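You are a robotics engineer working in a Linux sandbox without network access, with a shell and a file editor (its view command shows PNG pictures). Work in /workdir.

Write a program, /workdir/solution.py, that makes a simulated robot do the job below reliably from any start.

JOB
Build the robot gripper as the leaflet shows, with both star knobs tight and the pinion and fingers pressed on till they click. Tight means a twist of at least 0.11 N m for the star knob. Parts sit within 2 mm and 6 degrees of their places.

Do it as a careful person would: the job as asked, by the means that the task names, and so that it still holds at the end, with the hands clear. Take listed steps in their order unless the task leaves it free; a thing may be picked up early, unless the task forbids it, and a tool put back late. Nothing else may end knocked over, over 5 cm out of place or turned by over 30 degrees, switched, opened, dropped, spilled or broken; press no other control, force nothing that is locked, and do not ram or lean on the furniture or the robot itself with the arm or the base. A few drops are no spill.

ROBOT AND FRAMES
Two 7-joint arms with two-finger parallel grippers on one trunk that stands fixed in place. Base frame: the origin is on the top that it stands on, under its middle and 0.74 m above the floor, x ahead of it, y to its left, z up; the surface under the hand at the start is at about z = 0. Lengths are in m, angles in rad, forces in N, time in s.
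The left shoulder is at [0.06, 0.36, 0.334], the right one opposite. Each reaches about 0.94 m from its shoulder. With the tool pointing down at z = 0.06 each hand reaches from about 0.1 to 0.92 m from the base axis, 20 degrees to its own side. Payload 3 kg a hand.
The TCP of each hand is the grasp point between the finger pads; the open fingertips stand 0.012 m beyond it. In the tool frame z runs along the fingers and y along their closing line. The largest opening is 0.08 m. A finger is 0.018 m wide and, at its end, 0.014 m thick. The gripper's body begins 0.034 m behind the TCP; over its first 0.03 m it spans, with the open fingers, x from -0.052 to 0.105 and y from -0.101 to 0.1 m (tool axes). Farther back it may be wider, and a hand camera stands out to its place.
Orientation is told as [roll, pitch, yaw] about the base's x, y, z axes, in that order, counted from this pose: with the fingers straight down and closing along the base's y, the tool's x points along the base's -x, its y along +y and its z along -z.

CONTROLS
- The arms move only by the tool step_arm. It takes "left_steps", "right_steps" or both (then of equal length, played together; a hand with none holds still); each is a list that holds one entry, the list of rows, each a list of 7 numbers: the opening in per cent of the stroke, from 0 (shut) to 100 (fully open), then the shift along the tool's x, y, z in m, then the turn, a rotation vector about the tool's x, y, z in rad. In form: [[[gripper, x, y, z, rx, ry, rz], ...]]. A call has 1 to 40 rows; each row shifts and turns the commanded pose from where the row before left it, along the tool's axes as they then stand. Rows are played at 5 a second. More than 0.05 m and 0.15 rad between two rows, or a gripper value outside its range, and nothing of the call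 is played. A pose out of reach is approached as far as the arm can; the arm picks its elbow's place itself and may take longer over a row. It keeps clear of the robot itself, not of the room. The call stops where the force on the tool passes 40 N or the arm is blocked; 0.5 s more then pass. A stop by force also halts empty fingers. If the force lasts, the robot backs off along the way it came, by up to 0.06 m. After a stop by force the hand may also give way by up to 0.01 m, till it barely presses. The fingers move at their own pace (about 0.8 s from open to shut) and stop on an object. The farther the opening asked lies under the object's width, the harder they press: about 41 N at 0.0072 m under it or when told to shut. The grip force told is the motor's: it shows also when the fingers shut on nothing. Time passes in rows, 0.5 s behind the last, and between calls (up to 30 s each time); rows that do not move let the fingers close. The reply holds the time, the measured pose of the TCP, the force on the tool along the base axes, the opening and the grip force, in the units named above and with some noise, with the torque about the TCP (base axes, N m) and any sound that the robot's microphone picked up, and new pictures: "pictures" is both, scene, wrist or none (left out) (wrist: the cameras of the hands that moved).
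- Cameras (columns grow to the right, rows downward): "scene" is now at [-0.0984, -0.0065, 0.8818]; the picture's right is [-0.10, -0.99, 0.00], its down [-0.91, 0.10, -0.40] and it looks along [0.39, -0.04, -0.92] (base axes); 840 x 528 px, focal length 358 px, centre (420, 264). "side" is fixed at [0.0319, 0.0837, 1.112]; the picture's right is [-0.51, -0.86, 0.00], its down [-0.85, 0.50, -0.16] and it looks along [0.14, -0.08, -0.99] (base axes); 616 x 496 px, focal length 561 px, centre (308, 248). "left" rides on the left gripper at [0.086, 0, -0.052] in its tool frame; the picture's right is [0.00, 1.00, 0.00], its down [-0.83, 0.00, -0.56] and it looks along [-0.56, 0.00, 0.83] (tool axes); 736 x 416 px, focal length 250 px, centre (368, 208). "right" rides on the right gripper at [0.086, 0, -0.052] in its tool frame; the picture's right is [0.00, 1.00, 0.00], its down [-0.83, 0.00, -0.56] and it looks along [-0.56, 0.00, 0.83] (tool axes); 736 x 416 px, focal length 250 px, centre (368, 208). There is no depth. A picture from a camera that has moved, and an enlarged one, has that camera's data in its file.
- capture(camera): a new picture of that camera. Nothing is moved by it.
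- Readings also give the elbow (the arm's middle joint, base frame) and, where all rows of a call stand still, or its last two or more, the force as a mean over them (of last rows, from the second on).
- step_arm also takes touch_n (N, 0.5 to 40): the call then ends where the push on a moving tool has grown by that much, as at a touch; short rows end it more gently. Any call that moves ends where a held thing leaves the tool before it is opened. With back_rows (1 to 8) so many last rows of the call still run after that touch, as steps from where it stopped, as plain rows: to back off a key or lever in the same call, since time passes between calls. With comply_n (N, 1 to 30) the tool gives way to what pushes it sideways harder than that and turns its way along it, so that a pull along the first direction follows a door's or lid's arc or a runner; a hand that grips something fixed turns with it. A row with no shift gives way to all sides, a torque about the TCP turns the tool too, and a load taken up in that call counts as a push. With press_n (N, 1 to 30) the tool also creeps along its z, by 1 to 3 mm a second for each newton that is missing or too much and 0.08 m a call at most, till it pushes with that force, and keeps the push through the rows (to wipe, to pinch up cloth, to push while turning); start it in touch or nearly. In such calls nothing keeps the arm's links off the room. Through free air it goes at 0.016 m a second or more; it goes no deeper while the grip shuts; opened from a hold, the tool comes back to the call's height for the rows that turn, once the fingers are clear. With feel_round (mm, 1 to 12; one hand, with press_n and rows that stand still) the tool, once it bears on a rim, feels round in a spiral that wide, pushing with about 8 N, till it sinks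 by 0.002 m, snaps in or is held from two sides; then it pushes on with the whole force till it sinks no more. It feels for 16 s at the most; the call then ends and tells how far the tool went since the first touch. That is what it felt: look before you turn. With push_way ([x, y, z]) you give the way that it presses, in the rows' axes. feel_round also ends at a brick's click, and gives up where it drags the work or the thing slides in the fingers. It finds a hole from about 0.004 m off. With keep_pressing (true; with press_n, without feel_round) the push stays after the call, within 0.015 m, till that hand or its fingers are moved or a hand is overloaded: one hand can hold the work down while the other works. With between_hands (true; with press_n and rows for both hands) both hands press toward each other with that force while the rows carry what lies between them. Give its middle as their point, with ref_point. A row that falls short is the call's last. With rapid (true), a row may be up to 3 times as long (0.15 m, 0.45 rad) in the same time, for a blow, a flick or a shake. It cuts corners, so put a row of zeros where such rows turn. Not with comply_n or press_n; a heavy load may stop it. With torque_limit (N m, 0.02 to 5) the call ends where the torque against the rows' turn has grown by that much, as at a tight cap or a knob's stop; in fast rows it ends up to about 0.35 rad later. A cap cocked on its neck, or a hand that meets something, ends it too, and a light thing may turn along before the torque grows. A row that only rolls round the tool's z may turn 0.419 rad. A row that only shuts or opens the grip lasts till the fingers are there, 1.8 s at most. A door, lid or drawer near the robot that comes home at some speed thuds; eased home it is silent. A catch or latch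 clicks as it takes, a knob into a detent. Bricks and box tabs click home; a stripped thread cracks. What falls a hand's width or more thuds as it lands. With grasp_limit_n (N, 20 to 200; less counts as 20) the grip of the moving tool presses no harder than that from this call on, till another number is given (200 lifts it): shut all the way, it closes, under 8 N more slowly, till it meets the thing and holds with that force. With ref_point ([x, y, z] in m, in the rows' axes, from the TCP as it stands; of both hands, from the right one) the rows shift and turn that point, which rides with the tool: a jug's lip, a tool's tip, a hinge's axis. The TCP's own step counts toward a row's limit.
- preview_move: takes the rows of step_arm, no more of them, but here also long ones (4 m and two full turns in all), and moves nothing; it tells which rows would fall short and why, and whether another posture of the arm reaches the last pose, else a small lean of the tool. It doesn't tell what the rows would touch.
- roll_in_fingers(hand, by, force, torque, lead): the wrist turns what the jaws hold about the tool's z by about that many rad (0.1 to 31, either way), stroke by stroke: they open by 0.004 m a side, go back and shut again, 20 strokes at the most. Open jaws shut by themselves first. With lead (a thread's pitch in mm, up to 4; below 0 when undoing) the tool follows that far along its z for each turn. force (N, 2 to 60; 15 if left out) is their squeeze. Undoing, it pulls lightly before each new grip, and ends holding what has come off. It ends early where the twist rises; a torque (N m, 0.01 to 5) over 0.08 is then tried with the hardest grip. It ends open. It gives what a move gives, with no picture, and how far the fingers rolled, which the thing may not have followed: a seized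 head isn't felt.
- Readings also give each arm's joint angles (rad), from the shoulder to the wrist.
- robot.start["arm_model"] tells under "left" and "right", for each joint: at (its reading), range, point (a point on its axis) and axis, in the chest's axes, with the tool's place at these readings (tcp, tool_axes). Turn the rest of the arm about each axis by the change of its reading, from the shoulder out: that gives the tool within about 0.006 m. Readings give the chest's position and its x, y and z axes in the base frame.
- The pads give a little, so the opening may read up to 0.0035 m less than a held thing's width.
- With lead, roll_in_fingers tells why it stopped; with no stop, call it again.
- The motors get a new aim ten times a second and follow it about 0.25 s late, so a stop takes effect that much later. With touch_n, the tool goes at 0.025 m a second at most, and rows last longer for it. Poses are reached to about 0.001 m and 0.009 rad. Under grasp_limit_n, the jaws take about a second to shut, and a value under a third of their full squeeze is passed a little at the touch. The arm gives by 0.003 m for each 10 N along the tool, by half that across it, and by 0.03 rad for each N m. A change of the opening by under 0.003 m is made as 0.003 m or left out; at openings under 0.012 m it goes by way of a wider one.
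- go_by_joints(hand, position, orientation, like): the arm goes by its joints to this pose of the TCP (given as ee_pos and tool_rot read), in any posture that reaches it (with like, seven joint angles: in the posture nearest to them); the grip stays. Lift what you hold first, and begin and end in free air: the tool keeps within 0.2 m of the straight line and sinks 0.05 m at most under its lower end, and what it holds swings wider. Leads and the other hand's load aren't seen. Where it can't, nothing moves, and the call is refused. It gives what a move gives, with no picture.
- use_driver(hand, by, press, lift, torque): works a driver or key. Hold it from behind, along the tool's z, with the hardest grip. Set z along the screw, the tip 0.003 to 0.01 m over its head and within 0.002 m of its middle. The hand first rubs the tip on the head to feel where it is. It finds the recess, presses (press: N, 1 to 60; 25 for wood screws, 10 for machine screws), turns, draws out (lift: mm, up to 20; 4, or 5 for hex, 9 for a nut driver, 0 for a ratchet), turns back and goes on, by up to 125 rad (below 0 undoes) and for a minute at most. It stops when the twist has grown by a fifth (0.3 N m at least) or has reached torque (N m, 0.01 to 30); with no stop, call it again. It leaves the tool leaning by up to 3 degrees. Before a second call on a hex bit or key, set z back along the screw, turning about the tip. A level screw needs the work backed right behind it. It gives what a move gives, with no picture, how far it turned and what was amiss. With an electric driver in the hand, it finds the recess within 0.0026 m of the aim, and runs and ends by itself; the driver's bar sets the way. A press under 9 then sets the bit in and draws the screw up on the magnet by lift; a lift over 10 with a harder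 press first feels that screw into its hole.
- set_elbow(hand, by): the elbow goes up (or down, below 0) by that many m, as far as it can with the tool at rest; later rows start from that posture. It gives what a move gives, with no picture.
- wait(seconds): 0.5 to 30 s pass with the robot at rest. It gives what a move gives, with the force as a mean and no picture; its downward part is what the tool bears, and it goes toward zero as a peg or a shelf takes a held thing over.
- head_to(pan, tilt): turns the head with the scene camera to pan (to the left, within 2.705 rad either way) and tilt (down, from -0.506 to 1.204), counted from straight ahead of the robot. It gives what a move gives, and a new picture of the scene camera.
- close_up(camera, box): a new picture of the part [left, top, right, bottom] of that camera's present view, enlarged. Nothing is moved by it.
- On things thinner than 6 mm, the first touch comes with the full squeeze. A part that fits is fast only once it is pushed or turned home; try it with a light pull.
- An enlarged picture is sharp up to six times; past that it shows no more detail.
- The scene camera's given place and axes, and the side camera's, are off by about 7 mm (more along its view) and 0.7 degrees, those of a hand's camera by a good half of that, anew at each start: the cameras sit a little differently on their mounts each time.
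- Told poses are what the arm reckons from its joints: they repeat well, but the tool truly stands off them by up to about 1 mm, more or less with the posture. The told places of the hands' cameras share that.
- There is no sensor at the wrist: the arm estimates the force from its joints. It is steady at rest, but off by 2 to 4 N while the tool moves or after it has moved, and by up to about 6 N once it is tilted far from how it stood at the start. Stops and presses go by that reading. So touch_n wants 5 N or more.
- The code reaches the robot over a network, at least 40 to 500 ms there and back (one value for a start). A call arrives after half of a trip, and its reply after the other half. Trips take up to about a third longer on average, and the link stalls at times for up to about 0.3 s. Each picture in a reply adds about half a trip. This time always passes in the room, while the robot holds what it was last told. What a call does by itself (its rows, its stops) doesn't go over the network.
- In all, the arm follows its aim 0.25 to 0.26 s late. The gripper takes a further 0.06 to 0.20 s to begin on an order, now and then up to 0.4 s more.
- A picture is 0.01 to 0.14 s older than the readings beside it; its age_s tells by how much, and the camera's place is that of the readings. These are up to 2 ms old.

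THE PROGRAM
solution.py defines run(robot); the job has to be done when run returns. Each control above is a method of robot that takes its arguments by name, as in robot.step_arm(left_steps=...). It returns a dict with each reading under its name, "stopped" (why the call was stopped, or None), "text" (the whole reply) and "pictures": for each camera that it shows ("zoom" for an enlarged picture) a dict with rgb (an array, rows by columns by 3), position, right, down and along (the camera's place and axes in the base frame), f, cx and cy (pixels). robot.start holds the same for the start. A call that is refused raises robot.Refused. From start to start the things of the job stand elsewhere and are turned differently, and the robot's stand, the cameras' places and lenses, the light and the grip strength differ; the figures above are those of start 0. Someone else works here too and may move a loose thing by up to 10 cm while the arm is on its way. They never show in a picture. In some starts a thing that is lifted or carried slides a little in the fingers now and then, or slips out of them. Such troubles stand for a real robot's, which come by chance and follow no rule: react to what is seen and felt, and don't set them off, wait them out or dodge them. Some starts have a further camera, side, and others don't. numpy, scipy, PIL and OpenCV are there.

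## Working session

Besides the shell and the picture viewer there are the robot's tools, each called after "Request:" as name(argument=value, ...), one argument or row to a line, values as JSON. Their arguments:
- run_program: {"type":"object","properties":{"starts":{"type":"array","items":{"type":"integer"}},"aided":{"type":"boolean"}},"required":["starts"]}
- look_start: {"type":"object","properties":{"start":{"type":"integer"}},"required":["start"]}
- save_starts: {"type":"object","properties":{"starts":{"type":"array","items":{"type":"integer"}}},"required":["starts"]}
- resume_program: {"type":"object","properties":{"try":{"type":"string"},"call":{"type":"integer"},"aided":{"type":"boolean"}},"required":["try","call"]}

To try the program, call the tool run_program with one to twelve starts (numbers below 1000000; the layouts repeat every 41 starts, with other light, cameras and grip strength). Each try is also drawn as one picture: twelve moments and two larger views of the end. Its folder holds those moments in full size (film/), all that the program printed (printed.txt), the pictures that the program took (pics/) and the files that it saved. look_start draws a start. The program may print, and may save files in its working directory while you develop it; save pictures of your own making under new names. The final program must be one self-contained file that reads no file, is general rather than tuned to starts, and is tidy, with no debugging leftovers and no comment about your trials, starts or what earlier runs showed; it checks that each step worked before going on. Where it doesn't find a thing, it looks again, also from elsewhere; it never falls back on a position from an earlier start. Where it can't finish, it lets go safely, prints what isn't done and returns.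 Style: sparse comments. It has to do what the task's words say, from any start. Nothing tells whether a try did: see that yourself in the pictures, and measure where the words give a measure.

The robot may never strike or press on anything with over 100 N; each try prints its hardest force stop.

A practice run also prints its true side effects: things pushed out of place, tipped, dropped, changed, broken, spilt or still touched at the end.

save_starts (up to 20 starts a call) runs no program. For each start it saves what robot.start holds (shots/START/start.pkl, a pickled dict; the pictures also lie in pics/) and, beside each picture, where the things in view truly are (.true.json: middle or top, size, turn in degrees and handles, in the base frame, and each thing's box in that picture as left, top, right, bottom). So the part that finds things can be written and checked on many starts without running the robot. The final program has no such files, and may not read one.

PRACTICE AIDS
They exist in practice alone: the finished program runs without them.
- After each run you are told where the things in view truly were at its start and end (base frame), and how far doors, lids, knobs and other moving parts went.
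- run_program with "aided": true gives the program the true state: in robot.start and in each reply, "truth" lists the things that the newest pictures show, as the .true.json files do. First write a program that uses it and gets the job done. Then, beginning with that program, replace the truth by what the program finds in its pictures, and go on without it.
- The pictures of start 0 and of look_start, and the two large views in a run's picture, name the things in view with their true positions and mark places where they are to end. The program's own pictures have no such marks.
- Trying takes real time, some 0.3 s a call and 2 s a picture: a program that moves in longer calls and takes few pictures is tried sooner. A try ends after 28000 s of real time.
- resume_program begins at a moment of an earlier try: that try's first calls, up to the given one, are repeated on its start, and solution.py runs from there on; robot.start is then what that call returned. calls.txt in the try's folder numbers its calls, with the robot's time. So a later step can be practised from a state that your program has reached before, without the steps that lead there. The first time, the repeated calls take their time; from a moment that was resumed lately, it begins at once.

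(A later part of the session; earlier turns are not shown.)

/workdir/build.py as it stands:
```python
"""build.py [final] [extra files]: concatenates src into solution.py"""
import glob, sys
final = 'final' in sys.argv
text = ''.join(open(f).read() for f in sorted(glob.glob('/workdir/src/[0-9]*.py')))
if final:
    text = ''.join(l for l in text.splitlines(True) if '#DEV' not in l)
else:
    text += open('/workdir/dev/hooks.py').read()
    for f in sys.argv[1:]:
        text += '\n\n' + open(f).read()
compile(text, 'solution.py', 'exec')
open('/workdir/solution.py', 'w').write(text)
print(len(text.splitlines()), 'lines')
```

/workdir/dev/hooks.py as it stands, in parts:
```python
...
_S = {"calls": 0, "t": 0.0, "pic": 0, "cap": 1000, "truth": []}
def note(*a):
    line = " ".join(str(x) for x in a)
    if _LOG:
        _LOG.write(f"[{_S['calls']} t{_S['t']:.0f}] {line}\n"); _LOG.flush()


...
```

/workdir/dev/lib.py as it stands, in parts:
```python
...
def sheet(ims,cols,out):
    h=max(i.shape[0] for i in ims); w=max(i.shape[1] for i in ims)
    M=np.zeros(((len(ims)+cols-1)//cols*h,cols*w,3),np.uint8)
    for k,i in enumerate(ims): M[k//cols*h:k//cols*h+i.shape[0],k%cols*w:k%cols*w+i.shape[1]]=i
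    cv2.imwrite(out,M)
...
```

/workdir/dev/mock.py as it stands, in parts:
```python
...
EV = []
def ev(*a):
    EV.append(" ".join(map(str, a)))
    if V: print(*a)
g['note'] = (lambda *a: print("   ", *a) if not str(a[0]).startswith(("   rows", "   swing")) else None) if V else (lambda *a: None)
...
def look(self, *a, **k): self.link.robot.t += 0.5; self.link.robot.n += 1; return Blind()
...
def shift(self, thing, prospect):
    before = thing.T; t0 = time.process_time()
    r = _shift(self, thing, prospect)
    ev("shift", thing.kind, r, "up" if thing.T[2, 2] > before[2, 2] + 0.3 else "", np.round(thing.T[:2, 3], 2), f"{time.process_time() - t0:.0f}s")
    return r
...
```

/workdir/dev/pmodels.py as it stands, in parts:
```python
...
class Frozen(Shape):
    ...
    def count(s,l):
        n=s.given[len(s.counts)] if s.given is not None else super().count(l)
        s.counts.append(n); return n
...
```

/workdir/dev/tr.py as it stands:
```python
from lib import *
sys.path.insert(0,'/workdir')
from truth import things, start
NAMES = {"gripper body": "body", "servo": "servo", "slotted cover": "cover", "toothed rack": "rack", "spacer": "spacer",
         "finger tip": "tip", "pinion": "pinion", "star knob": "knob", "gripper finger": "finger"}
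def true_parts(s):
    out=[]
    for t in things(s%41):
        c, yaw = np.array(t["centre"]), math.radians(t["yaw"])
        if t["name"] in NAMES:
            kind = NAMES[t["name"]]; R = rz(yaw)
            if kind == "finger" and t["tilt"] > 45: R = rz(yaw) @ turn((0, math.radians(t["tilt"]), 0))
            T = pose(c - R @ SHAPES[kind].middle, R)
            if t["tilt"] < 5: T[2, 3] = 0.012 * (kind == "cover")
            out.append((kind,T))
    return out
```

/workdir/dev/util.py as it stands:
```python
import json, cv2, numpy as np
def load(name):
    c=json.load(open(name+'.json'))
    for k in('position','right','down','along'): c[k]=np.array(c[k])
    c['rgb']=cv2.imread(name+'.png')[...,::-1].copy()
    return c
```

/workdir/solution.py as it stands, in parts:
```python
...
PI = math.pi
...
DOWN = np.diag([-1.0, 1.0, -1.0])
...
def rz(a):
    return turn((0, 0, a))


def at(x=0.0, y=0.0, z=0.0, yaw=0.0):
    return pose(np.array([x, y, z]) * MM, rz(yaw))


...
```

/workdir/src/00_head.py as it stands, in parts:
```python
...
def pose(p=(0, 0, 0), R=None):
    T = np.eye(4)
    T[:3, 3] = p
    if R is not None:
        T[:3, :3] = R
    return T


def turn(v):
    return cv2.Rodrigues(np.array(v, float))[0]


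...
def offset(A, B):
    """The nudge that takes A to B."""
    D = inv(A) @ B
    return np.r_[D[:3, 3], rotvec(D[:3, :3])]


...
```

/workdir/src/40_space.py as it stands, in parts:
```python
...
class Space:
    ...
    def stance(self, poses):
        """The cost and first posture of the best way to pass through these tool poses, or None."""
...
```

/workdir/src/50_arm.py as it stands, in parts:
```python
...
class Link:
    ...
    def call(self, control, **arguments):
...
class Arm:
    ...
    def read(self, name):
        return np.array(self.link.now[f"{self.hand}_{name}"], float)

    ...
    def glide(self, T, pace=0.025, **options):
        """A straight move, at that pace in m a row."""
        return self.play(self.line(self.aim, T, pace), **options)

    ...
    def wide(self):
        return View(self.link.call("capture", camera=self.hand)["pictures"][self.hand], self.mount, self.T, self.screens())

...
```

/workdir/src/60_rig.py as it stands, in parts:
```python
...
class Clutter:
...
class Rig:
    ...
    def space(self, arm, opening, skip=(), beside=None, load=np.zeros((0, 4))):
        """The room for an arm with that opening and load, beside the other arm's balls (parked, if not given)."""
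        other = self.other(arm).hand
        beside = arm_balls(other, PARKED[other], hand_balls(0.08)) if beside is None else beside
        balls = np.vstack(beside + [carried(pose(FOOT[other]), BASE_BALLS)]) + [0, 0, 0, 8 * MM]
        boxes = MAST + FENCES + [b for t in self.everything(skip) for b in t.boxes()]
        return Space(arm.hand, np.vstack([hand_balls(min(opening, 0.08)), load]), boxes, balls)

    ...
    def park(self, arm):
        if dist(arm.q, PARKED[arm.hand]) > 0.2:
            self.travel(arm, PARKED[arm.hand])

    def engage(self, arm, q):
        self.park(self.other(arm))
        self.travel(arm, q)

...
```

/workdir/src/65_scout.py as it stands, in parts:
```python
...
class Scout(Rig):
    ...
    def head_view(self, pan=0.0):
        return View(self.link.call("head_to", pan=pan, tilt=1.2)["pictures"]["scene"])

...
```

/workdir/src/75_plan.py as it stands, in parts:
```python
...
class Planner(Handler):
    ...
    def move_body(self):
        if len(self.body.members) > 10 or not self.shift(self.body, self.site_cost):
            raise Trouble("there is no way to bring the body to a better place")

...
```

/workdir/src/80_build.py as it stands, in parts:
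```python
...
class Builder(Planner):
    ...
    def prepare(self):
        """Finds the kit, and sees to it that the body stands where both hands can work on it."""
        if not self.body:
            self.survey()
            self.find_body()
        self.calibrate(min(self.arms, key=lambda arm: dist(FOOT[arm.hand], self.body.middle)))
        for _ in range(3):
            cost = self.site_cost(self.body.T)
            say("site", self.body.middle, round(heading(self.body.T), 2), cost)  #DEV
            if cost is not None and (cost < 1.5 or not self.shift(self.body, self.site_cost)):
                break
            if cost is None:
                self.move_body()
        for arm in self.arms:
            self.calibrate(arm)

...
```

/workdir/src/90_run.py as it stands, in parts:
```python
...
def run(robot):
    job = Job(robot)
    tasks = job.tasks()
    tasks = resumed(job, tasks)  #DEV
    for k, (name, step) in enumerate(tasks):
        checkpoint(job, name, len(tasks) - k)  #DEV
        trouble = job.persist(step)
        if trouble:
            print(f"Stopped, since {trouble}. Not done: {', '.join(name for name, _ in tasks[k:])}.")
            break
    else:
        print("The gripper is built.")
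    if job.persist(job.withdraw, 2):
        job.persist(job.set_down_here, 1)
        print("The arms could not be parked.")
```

View /workdir/v/a.png

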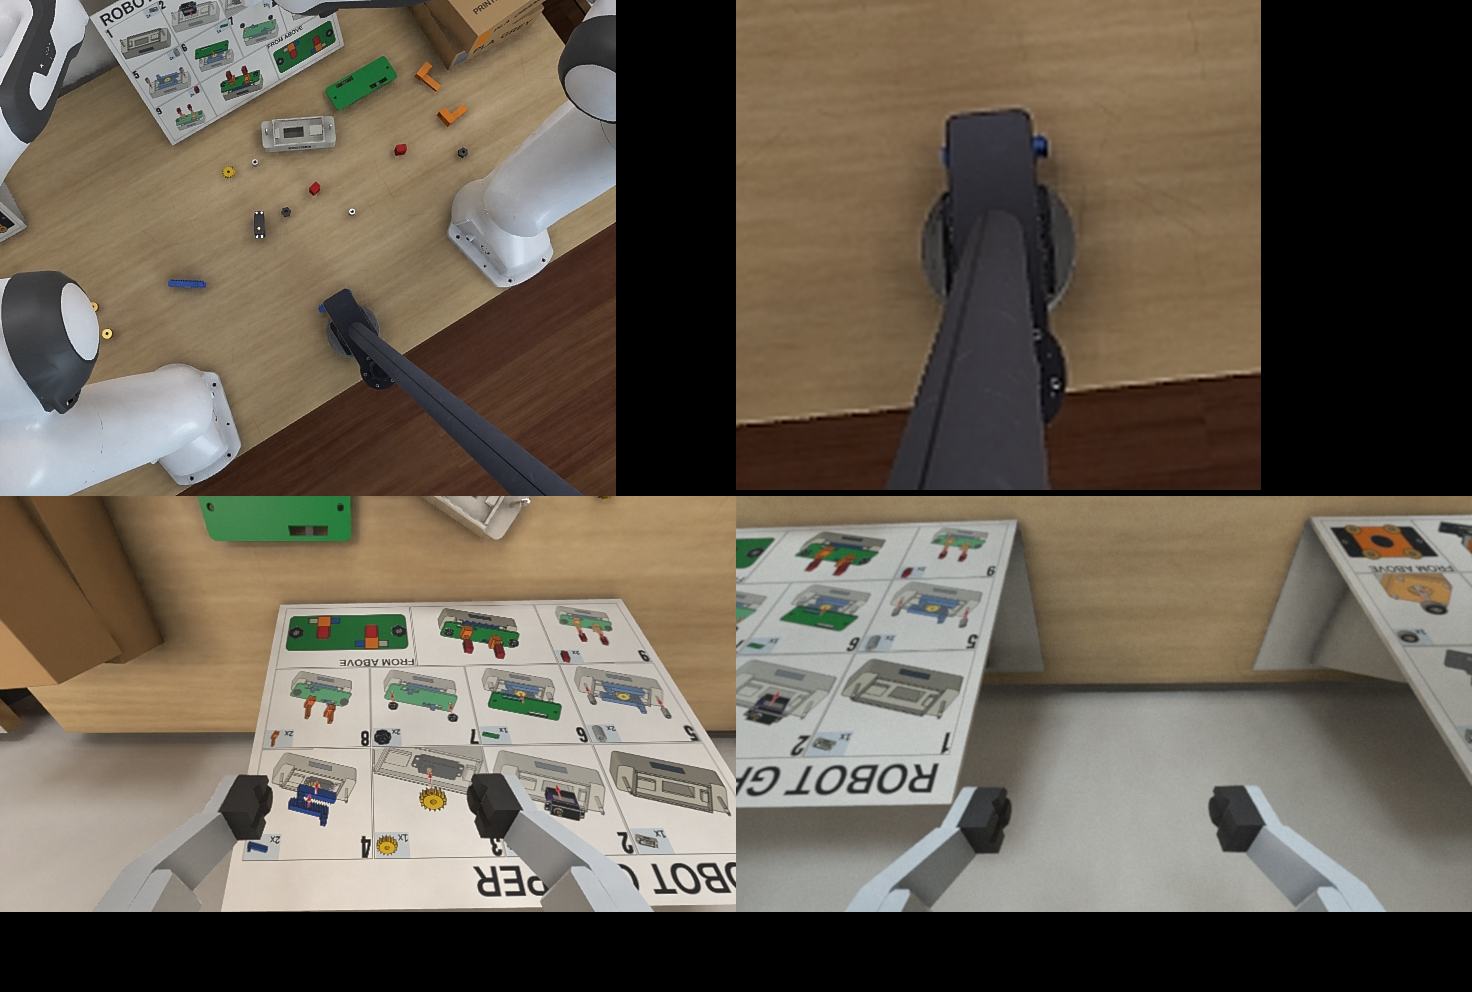

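```bash
cd /workdir && python - <<'E'
def sub(f,a,b):
    s=open(f).read(); assert s.count(a)==1,(f,a,s.count(a)); open(f,'w').write(s.replace(a,b))
sub('src/80_build.py','''            if cost is not None and (cost < 1.5 or not self.shift(self.body, self.site_cost)):
                break
            if cost is None:
                self.move_body()
''','''            if cost is not None:
                break
            self.move_body()
''')
sub('dev/mock.py','''    EV.append(" ".join(map(str, a)))
''','''    line = " ".join(map(str, a))
    if line not in EV[-3:]: EV.append(line)
''')
E
(timeout 560 python dev/mock.py $(seq 0 2 40) > /tmp/m0.txt 2>&1 &) ; timeout 560 python dev/mock.py $(seq 1 2 39) > /tmp/m1.txt 2>&1; sleep 5; cat /tmp/m0.txt /tmp/m1.txt | sort -V | sed 's/Not done.*//; s/shift finger True up/F/g; s/The gripper is built./OK/' | cut -c1-420
```

```text
L0 calls 96 t 160 cpu 6 | site [ 0.396 -0.115  0.031] -2.02 None | shift body True  [0.34 0.16] 3s | site [0.34  0.16  0.031] -1.57 1.5624055139725588 | shift rack False  [ 0.07 -0.  ] 0s | TROUBLE Trouble('no hand gets to the rack')  | Stopped, since no hand gets to the rack. 
L1 calls 390 t 968 cpu 19 | site [ 0.419 -0.108  0.031] 3.04 None | shift body True  [0.34 0.  ] 3s | site [0.34  0.    0.031] 1.57 0.4759976770474231 | shift servo True  [0.46 0.18] 2s | F [ 0.26 -0.19] 3s | F [ 0.32 -0.21] 2s | shift tip True  [ 0.36 -0.2 ] 1s | OK
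L2 calls 58 t 104 cpu 16 | site [ 0.283 -0.503  0.031] 2.32 None |   SHORT right [ 0.3   -0.521  0.095] [-0.26 -0.04 -0.37 -2.78  0.09  2.32  0.9 ] | shift body True  [0.28 0.  ] 3s | site [0.28  0.    0.031] -1.57 0.646513660514366 | TROUBLE Trouble('the right arm finds no free way')  | Stopped, since the right arm finds no free way. 
L3 calls 339 t 876 cpu 21 | site [0.308 0.126 0.031] -1.1 1.9714822057405035 | shift servo True  [0.42 0.28] 1s | shift pinion True  [0.42 0.26] 4s | shift knob True  [ 0.3  -0.06] 2s | F [ 0.24 -0.05] 3s | shift finger False  [ 0.28 -0.24] 0s | shift tip True  [ 0.26 -0.06] 1s | TROUBLE Trouble('no hand gets to the finger')  | Stopped, since no hand gets to the finger. 
L4 calls 377 t 932 cpu 27 | site [0.158 0.004 0.031] -2.36 None | shift body True  [0.26 0.  ] 5s | site [0.26  0.    0.031] -1.57 0.9586780256429239 | shift rack True  [0.4  0.18] 1s |   SHORT right [ 0.26  -0.064  0.097] [ 0.98  0.09 -0.   -2.85  0.    2.94  0.19] |   SHORT left [0.26  0.064 0.097] [-1.01  0.09  0.03 -2.85 -0.02  2.94 -0.18] | F [0.41 0.16] 3s | shift finger True  [ 0.39 -0.07] 2s | F [0.39 0.04] 3
L5 calls 269 t 610 cpu 34 | site [0.392 0.094 0.031] 0.17 None | shift body True  [0.36 0.06] 3s | site [0.36  0.06  0.031] 1.57 0.6678099328136367 | shift servo True  [0.38 0.34] 1s | shift rack True  [0.38 0.34] 1s | TROUBLE Trouble('the right arm finds no free way')  | Stopped, since the right arm finds no free way. 
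L6 calls 170 t 285 cpu 8 | site [ 0.349 -0.149  0.031] 1.94 None | shift body True  [ 0.3  -0.12] 2s | site [ 0.3   -0.12   0.031] 2.09 1.6267875093549726 | shift cover False  [ 0.38 -0.32] 0s | shift knob True  [0.34 0.06] 2s | TROUBLE Trouble('no hand gets to the cover')  | Stopped, since no hand gets to the cover. 
L7 calls 422 t 1038 cpu 23 | site [ 0.242 -0.289  0.031] -0.07 None | shift body True  [0.28 0.08] 4s | site [0.28  0.08  0.031] -1.57 1.3269471527655194 |   SHORT left [0.28  0.08  0.097] [-0.99  0.09  0.08 -2.85 -0.04  2.94 -0.29] | shift finger True  [ 0.33 -0.21] 3s | F [ 0.41 -0.1 ] 3s |   SHORT left [0.28  0.05  0.111] [-0.67 -0.02 -0.29 -2.79 -0.01  2.77 -0.15] | F [ 0.24 -0.13] 4s |   SHORT left [0.28  0.11  
L8 calls 372 t 927 cpu 16 | site [0.286 0.038 0.031] 0.19 None | shift body True  [0.26 0.04] 3s | site [0.26  0.04  0.031] 1.57 1.0705946283905348 | shift rack True  [0.3  0.26] 1s |   SHORT right [ 0.26  -0.024  0.118] [ 1.08  0.08 -0.04 -2.75  0.01  2.83  0.24] | F [0.41 0.06] 3s | shift finger True  [ 0.29 -0.19] 2s |   SHORT left [0.26  0.01  0.127] [-0.51 -0.01 -0.54 -2.72 -0.01  2.71  1.31] | OK
L9 calls 366 t 927 cpu 14 | site [0.243 0.012 0.031] -1.38 1.5651124080544683 |   SHORT left [0.231 0.075 0.085] [-0.77 -0.01 -0.26 -2.93 -0.01  2.92 -0.42] | F [0.36 0.19] 3s | F [ 0.24 -0.21] 3s |   SHORT left [0.237 0.041 0.101] [-0.84 -0.02 -0.23 -2.84 -0.01  2.82 -0.45] | OK
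L10 calls 280 t 770 cpu 12 | site [ 0.36  -0.068  0.031] 2.08 1.178859830036073 | shift knob True  [ 0.24 -0.16] 2s | shift finger False  [ 0.12 -0.01] 0s | F [ 0.21 -0.16] 4s | TROUBLE Trouble('no hand gets to the finger')  | Stopped, since no hand gets to the finger. 
L11 calls 402 t 979 cpu 23 | site [0.248 0.244 0.031] -1.5 None | shift body True  [0.38 0.1 ] 3s | site [0.38  0.1   0.031] -1.57 0.4059691040292358 | shift servo True  [0.2  0.12] 1s | shift rack True  [0.2  0.04] 1s | shift spacer True  [0.24 0.2 ] 3s | shift finger True  [ 0.23 -0.05] 3s | F [ 0.28 -0.23] 3s | F [ 0.25 -0.08] 3s |   SHORT left [0.38  0.13  0.121] [-0.12 -0.01 -0.5  -2.75 -0.01  2.74  1.74] | OK
L12 calls 232 t 425 cpu 27 | site [ 0.246 -0.062  0.031] -2.86 None | shift body True  [ 0.28 -0.06] 3s | site [ 0.28  -0.06   0.031] -2.62 1.8443309186459036 | shift servo True  [0.3 0.2] 1s | TROUBLE Trouble('the right arm finds no free way')  | Stopped, since the right arm finds no free way. 
L13 calls 222 t 400 cpu 13 | site [0.12  0.172 0.031] -0.03 None | shift body True  [0.38 0.16] 3s | site [0.38  0.16  0.031] -1.57 0.5903876306359125 | shift rack True  [0.2  0.22] 1s | shift knob False  [ 0.09 -0.04] 0s | F [ 0.24 -0.07] 3s | TROUBLE Trouble('no hand gets to the knob')  | Stopped, since no hand gets to the knob. 
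L14 calls 339 t 882 cpu 20 | site [ 0.251 -0.272  0.031] -2.02 None | shift body True  [0.26 0.  ] 4s | site [0.26  0.    0.031] -1.57 0.7889687910112082 | shift rack True  [0.38 0.2 ] 1s |   SHORT right [ 0.26  -0.064  0.097] [ 0.98  0.09 -0.   -2.85  0.    2.94  0.19] |   SHORT left [0.26  0.064 0.097] [-1.01  0.09  0.03 -2.85 -0.02  2.94 -0.18] | shift finger False  [ 0.15 -0.04] 0s | shift finger False  [ 0.1 -0.
L15 calls 289 t 533 cpu 30 | site [ 0.133 -0.066  0.031] -2.93 None | shift body True  [ 0.22 -0.16] 3s | site [ 0.22  -0.16   0.031] 3.14 1.247497109224337 | shift servo True  [0.36 0.24] 1s | TROUBLE Trouble("the right hand can't get to the pinion's seat")  | shift rack True  [0.36 0.16] 1s | TROUBLE Trouble('the right arm finds no free way')  | Stopped, since the right arm finds no free way. 
L16 calls 301 t 808 cpu 16 | site [ 0.32  -0.05   0.031] -1.57 0.8602518154629577 | shift spacer True  [0.32 0.14] 3s | shift knob True  [0.34 0.14] 2s |   SHORT right [ 0.32  -0.157  0.092] [ 0.87 -0.01 -0.42 -2.9   1.76  2.44 -2.  ] | F [ 0.2  -0.21] 4s | shift finger False  [ 0.22 -0.  ] 0s | TROUBLE Trouble('there is no way to bring the body to a better place')  | Stopped, since there is no way to bring the body 
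L17 calls 440 t 1065 cpu 27 | site [ 0.263 -0.423  0.031] -1.2 None | shift body True  [0.32 0.02] 4s | site [0.32  0.02  0.031] 1.57 0.5973842100930697 | shift servo True  [0.44 0.2 ] 1s |   SHORT left [0.32  0.084 0.111] [-0.66 -0.02 -0.15 -2.79 -0.01  2.77 -0.02] |   SHORT left [0.32  0.084 0.111] [-0.63 -0.02 -0.19 -2.79 -0.01  2.78 -0.02] |   SHORT left [0.32  0.084 0.111] [-0.62 -0.02 -0.2  -2.79 -0.01  2.77 -0
L18 calls 270 t 743 cpu 23 | site [0.267 0.053 0.031] 0.02 None | shift body True  [0.36 0.12] 3s | site [0.36  0.12  0.031] 1.57 0.6376057368636969 | shift servo True  [0.38 0.34] 1s |   SHORT left [0.341 0.09  0.117] [-0.21 -0.02 -0.57 -2.76 -0.03  2.75  0.04] | shift knob True  [ 0.3  -0.08] 2s | TROUBLE Trouble('the right arm finds no free way')  | Stopped, since the right arm finds no free way. 
L19 calls 423 t 1040 cpu 20 | site [0.409 0.183 0.031] -2.23 None | shift body True  [ 0.3  -0.18] 3s | site [ 0.3   -0.18   0.031] 2.09 2.003051628169039 | shift pinion True  [0.4  0.22] 3s | shift rack True  [0.4  0.24] 1s | shift rack True  [0.34 0.28] 2s | F [ 0.45 -0.32] 1s | F [0.3  0.11] 4s | OK
L20 calls 308 t 811 cpu 23 | site [0.227 0.202 0.031] 2.27 None | shift body True  [0.42 0.18] 8s | site [0.42  0.18  0.031] 1.57 0.4666964850258022 | shift spacer True  [0.2  0.04] 3s | shift knob True  [ 0.24 -0.18] 3s | shift finger False  [0.46 0.05] 0s | F [ 0.29 -0.04] 3s | TROUBLE Trouble('there is no way to bring the body to a better place')  | Stopped, since there is no way to bring the body to a better plac
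L21 calls 22 t 41 cpu 32 | site [ 0.241 -0.191  0.031] 1.52 None | shift body False  [ 0.24 -0.19] 4s | TROUBLE Trouble('there is no way to bring the body to a better place')  | Stopped, since there is no way to bring the body to a better place. 
L22 calls 396 t 975 cpu 23 | site [ 0.143 -0.067  0.031] -2.95 None | shift body True  [0.4 0.2] 4s | site [0.4   0.2   0.031] -1.57 0.5995964046323969 | shift servo True  [ 0.2  -0.06] 1s | shift knob True  [ 0.2 -0.1] 2s | F [0.26 0.03] 4s | F [0.31 0.  ] 4s |   SHORT left [0.4   0.23  0.101] [-0.15 -0.02 -0.22 -2.84 -0.01  2.82  0.44] | OK
L23 calls 339 t 863 cpu 26 | site [ 0.313 -0.098  0.031] -0.17 None | shift body True  [ 0.3 -0.1] 3s | site [ 0.3   -0.1    0.031] -1.05 1.619701578358505 | shift rack True  [0.28 0.12] 1s | shift knob True  [0.4  0.02] 3s | shift finger True  [0.35 0.09] 3s | shift finger False  [ 0.29 -0.34] 0s | F [0.39 0.16] 5s | shift tip True  [0.4  0.02] 2s | TROUBLE Trouble('no hand gets to the finger')  | shift finger False
L24 calls 169 t 279 cpu 10 | site [0.147 0.16  0.031] -2.3 None | shift body True  [0.42 0.2 ] 4s | site [0.42  0.2   0.031] -1.57 0.4600023365731365 | shift cover False  [ 0.43 -0.12] 0s | shift tip True  [0.34 0.  ] 2s | TROUBLE Trouble('no hand gets to the cover')  | Stopped, since no hand gets to the cover. 
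L25 calls 367 t 913 cpu 22 | site [ 0.403 -0.102  0.031] -0.09 None | shift body True  [0.4  0.18] 3s | site [0.4   0.18  0.031] -1.57 0.4710052176534 | F [0.19 0.04] 5s | F [ 0.29 -0.12] 5s | shift tip True  [ 0.36 -0.12] 2s | OK
L26 calls 132 t 220 cpu 6 | missing ['spacer'] | site [0.235 0.212 0.031] 1.48 None | shift body True  [0.34 0.06] 4s | site [0.34  0.06  0.031] 1.57 0.47907484310596715 | ABORT search spacer
L27 calls 198 t 347 cpu 11 | site [0.189 0.042 0.031] -0.12 None | shift body True  [ 0.28 -0.14] 5s | site [ 0.28  -0.14   0.031] -1.05 2.0597608445491824 | shift knob False  [ 0.09 -0.06] 0s | shift tip True  [0.4  0.12] 2s | TROUBLE Trouble('no hand gets to the knob')  | Stopped, since no hand gets to the knob. 
L28 calls 353 t 901 cpu 23 | site [0.304 0.157 0.031] 1.27 2.306111930473042 | shift servo True  [0.46 0.3 ] 2s | shift rack True  [0.46 0.3 ] 1s | shift spacer True  [0.2 0. ] 3s | shift knob True  [0.2 0. ] 2s | shift finger False  [ 0.   -0.11] 0s | F [ 0.31 -0.08] 4s | TROUBLE Trouble('no hand gets to the finger')  | Stopped, since no hand gets to the finger. 
L29 calls 407 t 1000 cpu 23 | site [0.287 0.095 0.031] -0.99 None | shift body True  [0.36 0.06] 3s | site [0.36  0.06  0.031] -1.57 0.40162490504450993 | shift servo True  [ 0.28 -0.32] 1s | F [ 0.33 -0.16] 3s | shift finger True  [ 0.31 -0.13] 2s | F [0.21 0.08] 4s |   SHORT left [0.36  0.03  0.163] [-1.23 -0.01  0.39 -2.57  0.01  2.56 -0.05] | shift tip True  [ 0.3  -0.14] 1s | OK
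L30 calls 298 t 793 cpu 15 | site [ 0.335 -0.086  0.031] -1.57 0.7596829771781838 | shift knob True  [0.36 0.1 ] 2s |   SHORT right [ 0.335 -0.15   0.092] [ 0.41 -0.02  0.25 -2.89  0.02  2.87 -0.14] | shift finger False  [ 0.27 -0.08] 0s | F [0.33 0.2 ] 3s | TROUBLE Trouble('there is no way to bring the body to a better place')  | Stopped, since there is no way to bring the body to a better place. 
L31 calls 365 t 916 cpu 16 | site [ 0.373 -0.03   0.031] 2.69 None | shift body True  [0.3  0.02] 3s | site [0.3   0.02  0.031] 1.57 0.7938499464775066 | shift rack True  [0.28 0.24] 1s | F [ 0.28 -0.21] 3s | F [0.42 0.21] 4s |   SHORT left [0.3   0.05  0.118] [-0.23 -0.01 -0.68 -2.75 -0.01  2.75 -0.12] |   SHORT left [ 0.3   -0.01   0.158] [-0.76 -0.01 -0.23 -2.59 -0.01  2.58  1.37] | OK
L32 calls 266 t 603 cpu 25 | site [0.363 0.178 0.031] 0.89 0.713774360121282 | shift rack True  [0.28 0.28] 1s | shift rack True  [0.46 0.38] 1s | shift spacer True  [0.26 0.  ] 2s | TROUBLE Trouble('the left arm finds no free way')  | Stopped, since the left arm finds no free way. 
L33 calls 408 t 1000 cpu 23 | site [0.09  0.113 0.031] -1.71 None | TROUBLE Trouble('the left arm finds no free way')  | site [ 0.34  -0.18   0.031] -1.57 1.764409110009489 |   SHORT right [ 0.34  -0.18   0.085] [ 0.5  -0.02  0.08 -2.93  0.01  2.91 -0.41] | shift rack True  [0.2  0.14] 2s |   SHORT right [ 0.359 -0.15   0.102] [ 0.56 -0.02  0.05 -2.84  0.    2.82 -0.17] | shift cover True  [0.32 0.18] 2s | F [0.21 0.
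L34 calls 326 t 854 cpu 19 | site [ 0.302 -0.005  0.031] -3.0 None | shift body True  [ 0.32 -0.02] 3s | site [ 0.32  -0.02   0.031] 1.57 0.5099407157099393 | shift pinion True  [0.42 0.16] 3s | shift rack True  [0.26 0.2 ] 1s |   SHORT right [ 0.32  -0.084  0.111] [ 0.72 -0.02  0.1  -2.79  0.01  2.77  0.03] | shift finger False  [ 0.03 -0.12] 0s | F [ 0.2  -0.19] 3s | TROUBLE Trouble('no hand gets to the finger')  |
L35 calls 365 t 928 cpu 20 | site [0.159 0.006 0.031] -0.73 None | shift body True  [0.22 0.04] 5s | site [0.22  0.04  0.031] -1.57 2.190041252965885 |   SHORT right [ 0.22  -0.024  0.106] [ 0.96 -0.02  0.17 -2.82  0.01  2.8   0.34] |   SHORT right [ 0.22  -0.024  0.106] [ 0.74 -0.02  0.39 -2.81  0.02  2.8   0.33] |   SHORT right [ 0.22  -0.024  0.106] [ 0.77 -0.02  0.36 -2.82  0.02  2.8   0.33] | F [0.38 0.07] 4s | 
L36 calls 299 t 807 cpu 14 | site [0.275 0.218 0.031] -1.55 None | shift body True  [0.26 0.12] 3s | site [0.26  0.12  0.031] -1.57 1.849417301754251 | shift rack True  [0.38 0.3 ] 1s | F [ 0.28 -0.11] 4s | shift finger False  [ 0.07 -0.2 ] 0s | TROUBLE Trouble('no hand gets to the finger')  | Stopped, since no hand gets to the finger. 
L37 calls 344 t 878 cpu 23 | site [ 0.277 -0.094  0.031] -1.83 None | shift body True  [ 0.26 -0.08] 2s | site [ 0.26  -0.08   0.031] -1.05 2.061422928259665 | shift rack True  [0.34 0.3 ] 1s |   SHORT right [ 0.261 -0.045  0.107] [ 0.56 -0.02  0.45 -2.81  0.02  2.79 -0.32] |   SHORT right [ 0.261 -0.045  0.107] [ 0.76  0.09  0.22 -2.8  -0.08  2.89 -0.25] | shift cover True  [0.3 0.1] 2s |   SHORT right [ 0.26  -0.08
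L38 calls 48 t 88 cpu 61 | site [ 0.101 -0.168  0.031] 1.26 None | shift body True  [0.38 0.14] 6s | site [0.38  0.14  0.031] 0.52 0.6257455046693621 | TROUBLE Trouble('the left arm finds no free way')  | Stopped, since the left arm finds no free way. 
L39 calls 263 t 728 cpu 19 | site [ 0.312 -0.108  0.031] 1.47 1.2691630155418694 |   SHORT right [ 0.29  -0.136  0.08 ] [ 0.32 -0.01  0.45 -2.96  0.02  2.95  0.08] | shift knob True  [0.46 0.  ] 2s | shift knob True  [ 0.46 -0.1 ] 2s | TROUBLE Trouble('the right arm finds no free way')  | Stopped, since the right arm finds no free way. 
L40 calls 357 t 896 cpu 16 | site [ 0.192 -0.142  0.031] -0.21 None | shift body True  [0.38 0.1 ] 3s | site [0.38  0.1   0.031] 1.57 0.4059691040292357 | F [ 0.24 -0.09] 3s | F [ 0.25 -0.06] 3s |   SHORT left [0.38 0.13 0.12] [ 0.09 -0.01 -0.72 -2.75 -0.01  2.74  1.74] | OK
```

```bash
cd /workdir && ls runs/016_start26/pics | grep png | head -30; python - <<'E'
import sys,glob
sys.path.insert(0,'dev')
from lib import *
fs=[f for f in sorted(glob.glob('runs/016_start26/pics/*.png')) if ('left' in f or 'right' in f) and '000_' not in f][:2]
print(fs)
sheet([cv2.imread(f)[::-1,::-1] for f in fs],2,'v/a.png')
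E
```

```text
000_left.png
000_right.png
000_scene.png
000_side.png
006_scene.png
007_left.png
008_right.png
009_zoom.png
010_zoom.png
012_zoom.png
013_zoom.png
014_zoom.png
016_zoom.png
017_zoom.png
018_zoom.png
019_zoom.png
['runs/016_start26/pics/007_left.png', 'runs/016_start26/pics/008_right.png']
```

View /workdir/v/a.png

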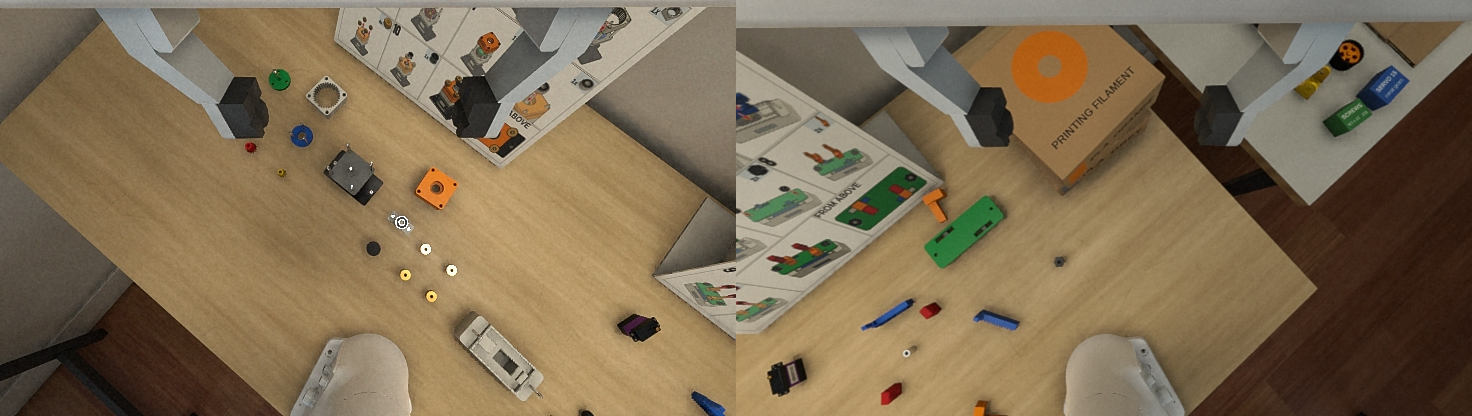

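```bash
cd /workdir && cat >> dev/hooks.py <<'E'


def resumed(job, tasks): return tasks
def checkpoint(job, name, left): note("##", name)
def tell(r):
    return " | ".join(l for l in r["text"].splitlines() if not l.startswith(("left_", "right_", "time", "chest", "head pan", "left joints", "right joints")))[:600]
E
cat > dev/x5.py <<'E'
def run(robot):
    _S["cap"] = 150
    job = Job(robot)
    job.clutter = [Clutter(at(600), (0.44, 2.4, 0.29))]
    for arm in job.arms: arm.glide(pose((-0.04, 0, max(0.36 - arm.T[2, 3], 0))) @ arm.T)
    for arm in job.arms: job.park(arm)
    job.head_view()
    job.clutter = [Clutter(at(700), (0.44, 2.4, 0.29)), Clutter(at(340), (0.3, 2.4, 0.065))]
    arm = job.arms[1]
    def go(p, yaw, tilt):
        T = pose(p, rz(yaw) @ turn((0, -tilt, 0)) @ DOWN)
        st = job.space(arm, 0.08).stance([T])
        if not st: note("no stance", p, yaw, tilt); return False
        try: job.engage(arm, st[1])
        except Trouble as t: note(t); return False
        return True
    for p, yaw, tilt in (((0.2, 0, 0.12), PI, 0.5), ((0.05, -0.14, 0.1), PI / 2, 0.2), ((0.05, 0.14, 0.1), -PI / 2, 0.4), ((0.15, 0.1, 0.12), -2.3, 0.5), ((0.15, -0.1, 0.12), 2.3, 0.4)):
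        if go(p, yaw, tilt):
            v = arm.wide(); note("view", _S["calls"], p)
            arm.look(np.array([[0.1, 0.06, 0], [-0.1, -0.06, 0.15], [0.1, -0.06, 0.15], [-0.1, 0.06, 0]]), 0.01)
    job.head_view(0.9); arm.wide(); job.head_view(0)
    for yaw in (PI, PI / 2):
        if go((0.2, 0, 0.12), yaw, 0):
            for y, z in ((0, 0.03), (0, 0.12), (0, 0.25), (-0.04, 0.03), (-0.08, 0.03), (0.08, 0.03), (-0.12, 0.03)):
                path = [arm.T, pose((0.18, y, z), arm.T[:3, :3])] + [pose((x, y, z), arm.T[:3, :3]) for x in np.arange(0.17, -0.05, -0.01)]
                rows = [[20.0, *offset(a, b).tolist()] for a, b in zip(path, path[1:])]
                r = job.link.call("preview_move", right_steps=[rows])
                note("probe", round(yaw, 2), y, z, r["text"][:700].replace("\n", " | "))
E
python build.py dev/x5.py
```

```text
2142 lines
```

Request:
run_program(
  starts=[0],
)

```text
start 0: the program ran to its end; ended at 39 s after 31 calls; force stops 0; side effects: none; picture: runs/020_start0/film.png
truly, at the start (base frame, m): gripper body middle [0.396, -0.115, 0.03], turned -116.0 degrees; servo middle [0.271, 0.049, 0.021], turned 151.0 degrees; slotted cover middle [0.425, -0.285, 0.015], turned -90.0 degrees; toothed rack middle [0.246, 0.23, 0.018], turned -123.0 degrees; spacer middle [0.201, -0.124, 0.009], turned 68.0 degrees; finger tip middle [0.261, -0.278, 0.014], turned -22.0 degrees; toothed rack middle [0.068, -0.002, 0.018], turned -91.0 degrees; spacer middle [0.39, -0.009, 0.009], turned 119.0 degrees; finger tip middle [0.28, -0.085, 0.014], turned -166.0 degrees; pinion middle [0.403, 0.047, 0.004], turned 137.0 degrees; star knob middle [0.191, -0.385, 0.007], turned -120.0 degrees; gripper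 finger middle [0.276, -0.418, 0.007], turned -81.0 degrees; star knob middle [0.27, -0.011, 0.007], turned 101.0 degrees; gripper finger middle [0.363, -0.419, 0.007], turned -159.0 degrees; leaflet middle [0.612, -0.09, 0.133], turned -89.0 degrees; carton of orange filament middle [0.46, -0.576, 0.105], turned -85.0 degrees
truly, at the end (base frame, m): gripper body middle [0.396, -0.115, 0.03], turned -116.0 degrees; servo middle [0.271, 0.049, 0.021], turned 151.0 degrees; slotted cover middle [0.425, -0.285, 0.015], turned -90.0 degrees; toothed rack middle [0.246, 0.23, 0.018], turned -123.0 degrees; spacer middle [0.201, -0.124, 0.009], turned 68.0 degrees; finger tip middle [0.261, -0.278, 0.014], turned -22.0 degrees; toothed rack middle [0.068, -0.002, 0.018], turned -91.0 degrees; spacer middle [0.39, -0.009, 0.009], turned 119.0 degrees; finger tip middle [0.28, -0.085, 0.014], turned -166.0 degrees; pinion middle [0.403, 0.047, 0.004], turned 137.0 degrees; star knob middle [0.191, -0.385, 0.007], turned -120.0 degrees; gripper finger middle [0.276, -0.418, 0.007], turned -81.0 degrees; star knob middle [0.27, -0.011, 0.007], turned 101.0 degrees; gripper finger middle [0.363, -0.419, 0.007], turned -159.0 degrees; thumb nut middle [0.3, 0.47, 0.007], turned -90.0 degrees; gearbox cover middle [0.4, 0.525, 0.012], turned -85.0 degrees
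```

```bash
cd /workdir; grep -v "rows \|swing" runs/020_start0/log.txt | cut -c1-420 | head -60; python - <<'E'
import sys,glob
sys.path.insert(0,'dev')
from lib import *
fs=[f for f in sorted(glob.glob('runs/020_start0/pics/*.png')) if '000_' not in f]
print(fs)
sheet([cv2.imread(f)[::-1,::-1] if 'scene' not in f else cv2.resize(cv2.imread(f),None,fx=.78,fy=.78) for f in fs[1:]],2,'v/a.png')
E
```

```text
[9 t16] view 9 (0.2, 0, 0.12)
[10 t16] no stance (0.05, -0.14, 0.1) 1.5707963267948966 0.2
[10 t16] no stance (0.05, 0.14, 0.1) -1.5707963267948966 0.4
[12 t18] view 12 (0.15, 0.1, 0.12)
[16 t24] view 16 (0.15, -0.1, 0.12)
[22 t34] the right arm took another posture
[25 t38]       > preview_move {} right hand would fall short: row 6, 7, 8, 9, 10, 11, 12, 13, 14, 15, 16, 17, 18, 19, 20, 21, 22, 23, 24 (row 6: the arm would meet the robot's body; short by 0.006 m and 0.0 rad; no clear posture reaches the last pose from here)
[25 t38] probe 1.57 0 0.03 right hand would fall short: row 6, 7, 8, 9, 10, 11, 12, 13, 14, 15, 16, 17, 18, 19, 20, 21, 22, 23, 24 (row 6: the arm would meet the robot's body; short by 0.006 m and 0.0 rad; no clear posture reaches the last pose from here)
[26 t38]       > preview_move {} right hand would fall short: row 9, 10, 11, 12, 13, 14, 15, 16, 17, 18, 19, 20, 21, 22, 23, 24 (row 9: the arm would meet the robot's body; short by 0.006 m and 0.0 rad; no clear posture reaches the last pose from here)
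[26 t38] probe 1.57 0 0.12 right hand would fall short: row 9, 10, 11, 12, 13, 14, 15, 16, 17, 18, 19, 20, 21, 22, 23, 24 (row 9: the arm would meet the robot's body; short by 0.006 m and 0.0 rad; no clear posture reaches the last pose from here)
[27 t38]       > preview_move {} right hand would fall short: row 12, 13, 14, 15, 16, 17, 18, 19, 20, 21, 22, 23, 24 (row 12: the arm would meet the robot's body; short by 0.007 m and 0.0 rad; no clear posture reaches the last pose from here)
[27 t38] probe 1.57 0 0.25 right hand would fall short: row 12, 13, 14, 15, 16, 17, 18, 19, 20, 21, 22, 23, 24 (row 12: the arm would meet the robot's body; short by 0.007 m and 0.0 rad; no clear posture reaches the last pose from here)
[28 t38]       > preview_move {} right hand would fall short: row 7, 8, 9, 10, 11, 12, 13, 14, 15, 16, 17, 18, 19, 20, 21, 22, 23, 24 (row 7: the arm would meet the robot's body; short by 0.004 m and 0.0 rad; no clear posture reaches the last pose from here)
[28 t38] probe 1.57 -0.04 0.03 right hand would fall short: row 7, 8, 9, 10, 11, 12, 13, 14, 15, 16, 17, 18, 19, 20, 21, 22, 23, 24 (row 7: the arm would meet the robot's body; short by 0.004 m and 0.0 rad; no clear posture reaches the last pose from here)
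[29 t38]       > preview_move {} right hand would fall short: row 16, 17, 18, 19, 20, 21, 22, 23, 24 (row 16: the arm would meet the robot's body; short by 0.005 m and 0.0 rad; another posture of the arm reaches the last pose)
[29 t38] probe 1.57 -0.08 0.03 right hand would fall short: row 16, 17, 18, 19, 20, 21, 22, 23, 24 (row 16: the arm would meet the robot's body; short by 0.005 m and 0.0 rad; another posture of the arm reaches the last pose)
[30 t38]       > preview_move {} right hand would fall short: row 15, 16, 17, 18, 19, 20, 21, 22, 23, 24 (row 15: the arm would meet the robot's body; short by 0.009 m and 0.0 rad; no clear posture reaches the last pose from here; it does with the tool turned by [0.0, -0.262, 0.0] rad about the base axes)
[30 t38] probe 1.57 0.08 0.03 right hand would fall short: row 15, 16, 17, 18, 19, 20, 21, 22, 23, 24 (row 15: the arm would meet the robot's body; short by 0.009 m and 0.0 rad; no clear posture reaches the last pose from here; it does with the tool turned by [0.0, -0.262, 0.0] rad about the base axes)
[31 t38]       > preview_move {} every row is in reach
[31 t38] probe 1.57 -0.12 0.03 every row is in reach
['runs/020_start0/pics/006_scene.png', 'runs/020_start0/pics/011_right.png', 'runs/020_start0/pics/012_zoom.png', 'runs/020_start0/pics/014_right.png', 'runs/020_start0/pics/015_zoom.png', 'runs/020_start0/pics/019_right.png', 'runs/020_start0/pics/020_zoom.png', 'runs/020_start0/pics/021_scene.png', 'runs/020_start0/pics/022_right.png', 'runs/020_start0/pics/023_scene.png']
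```

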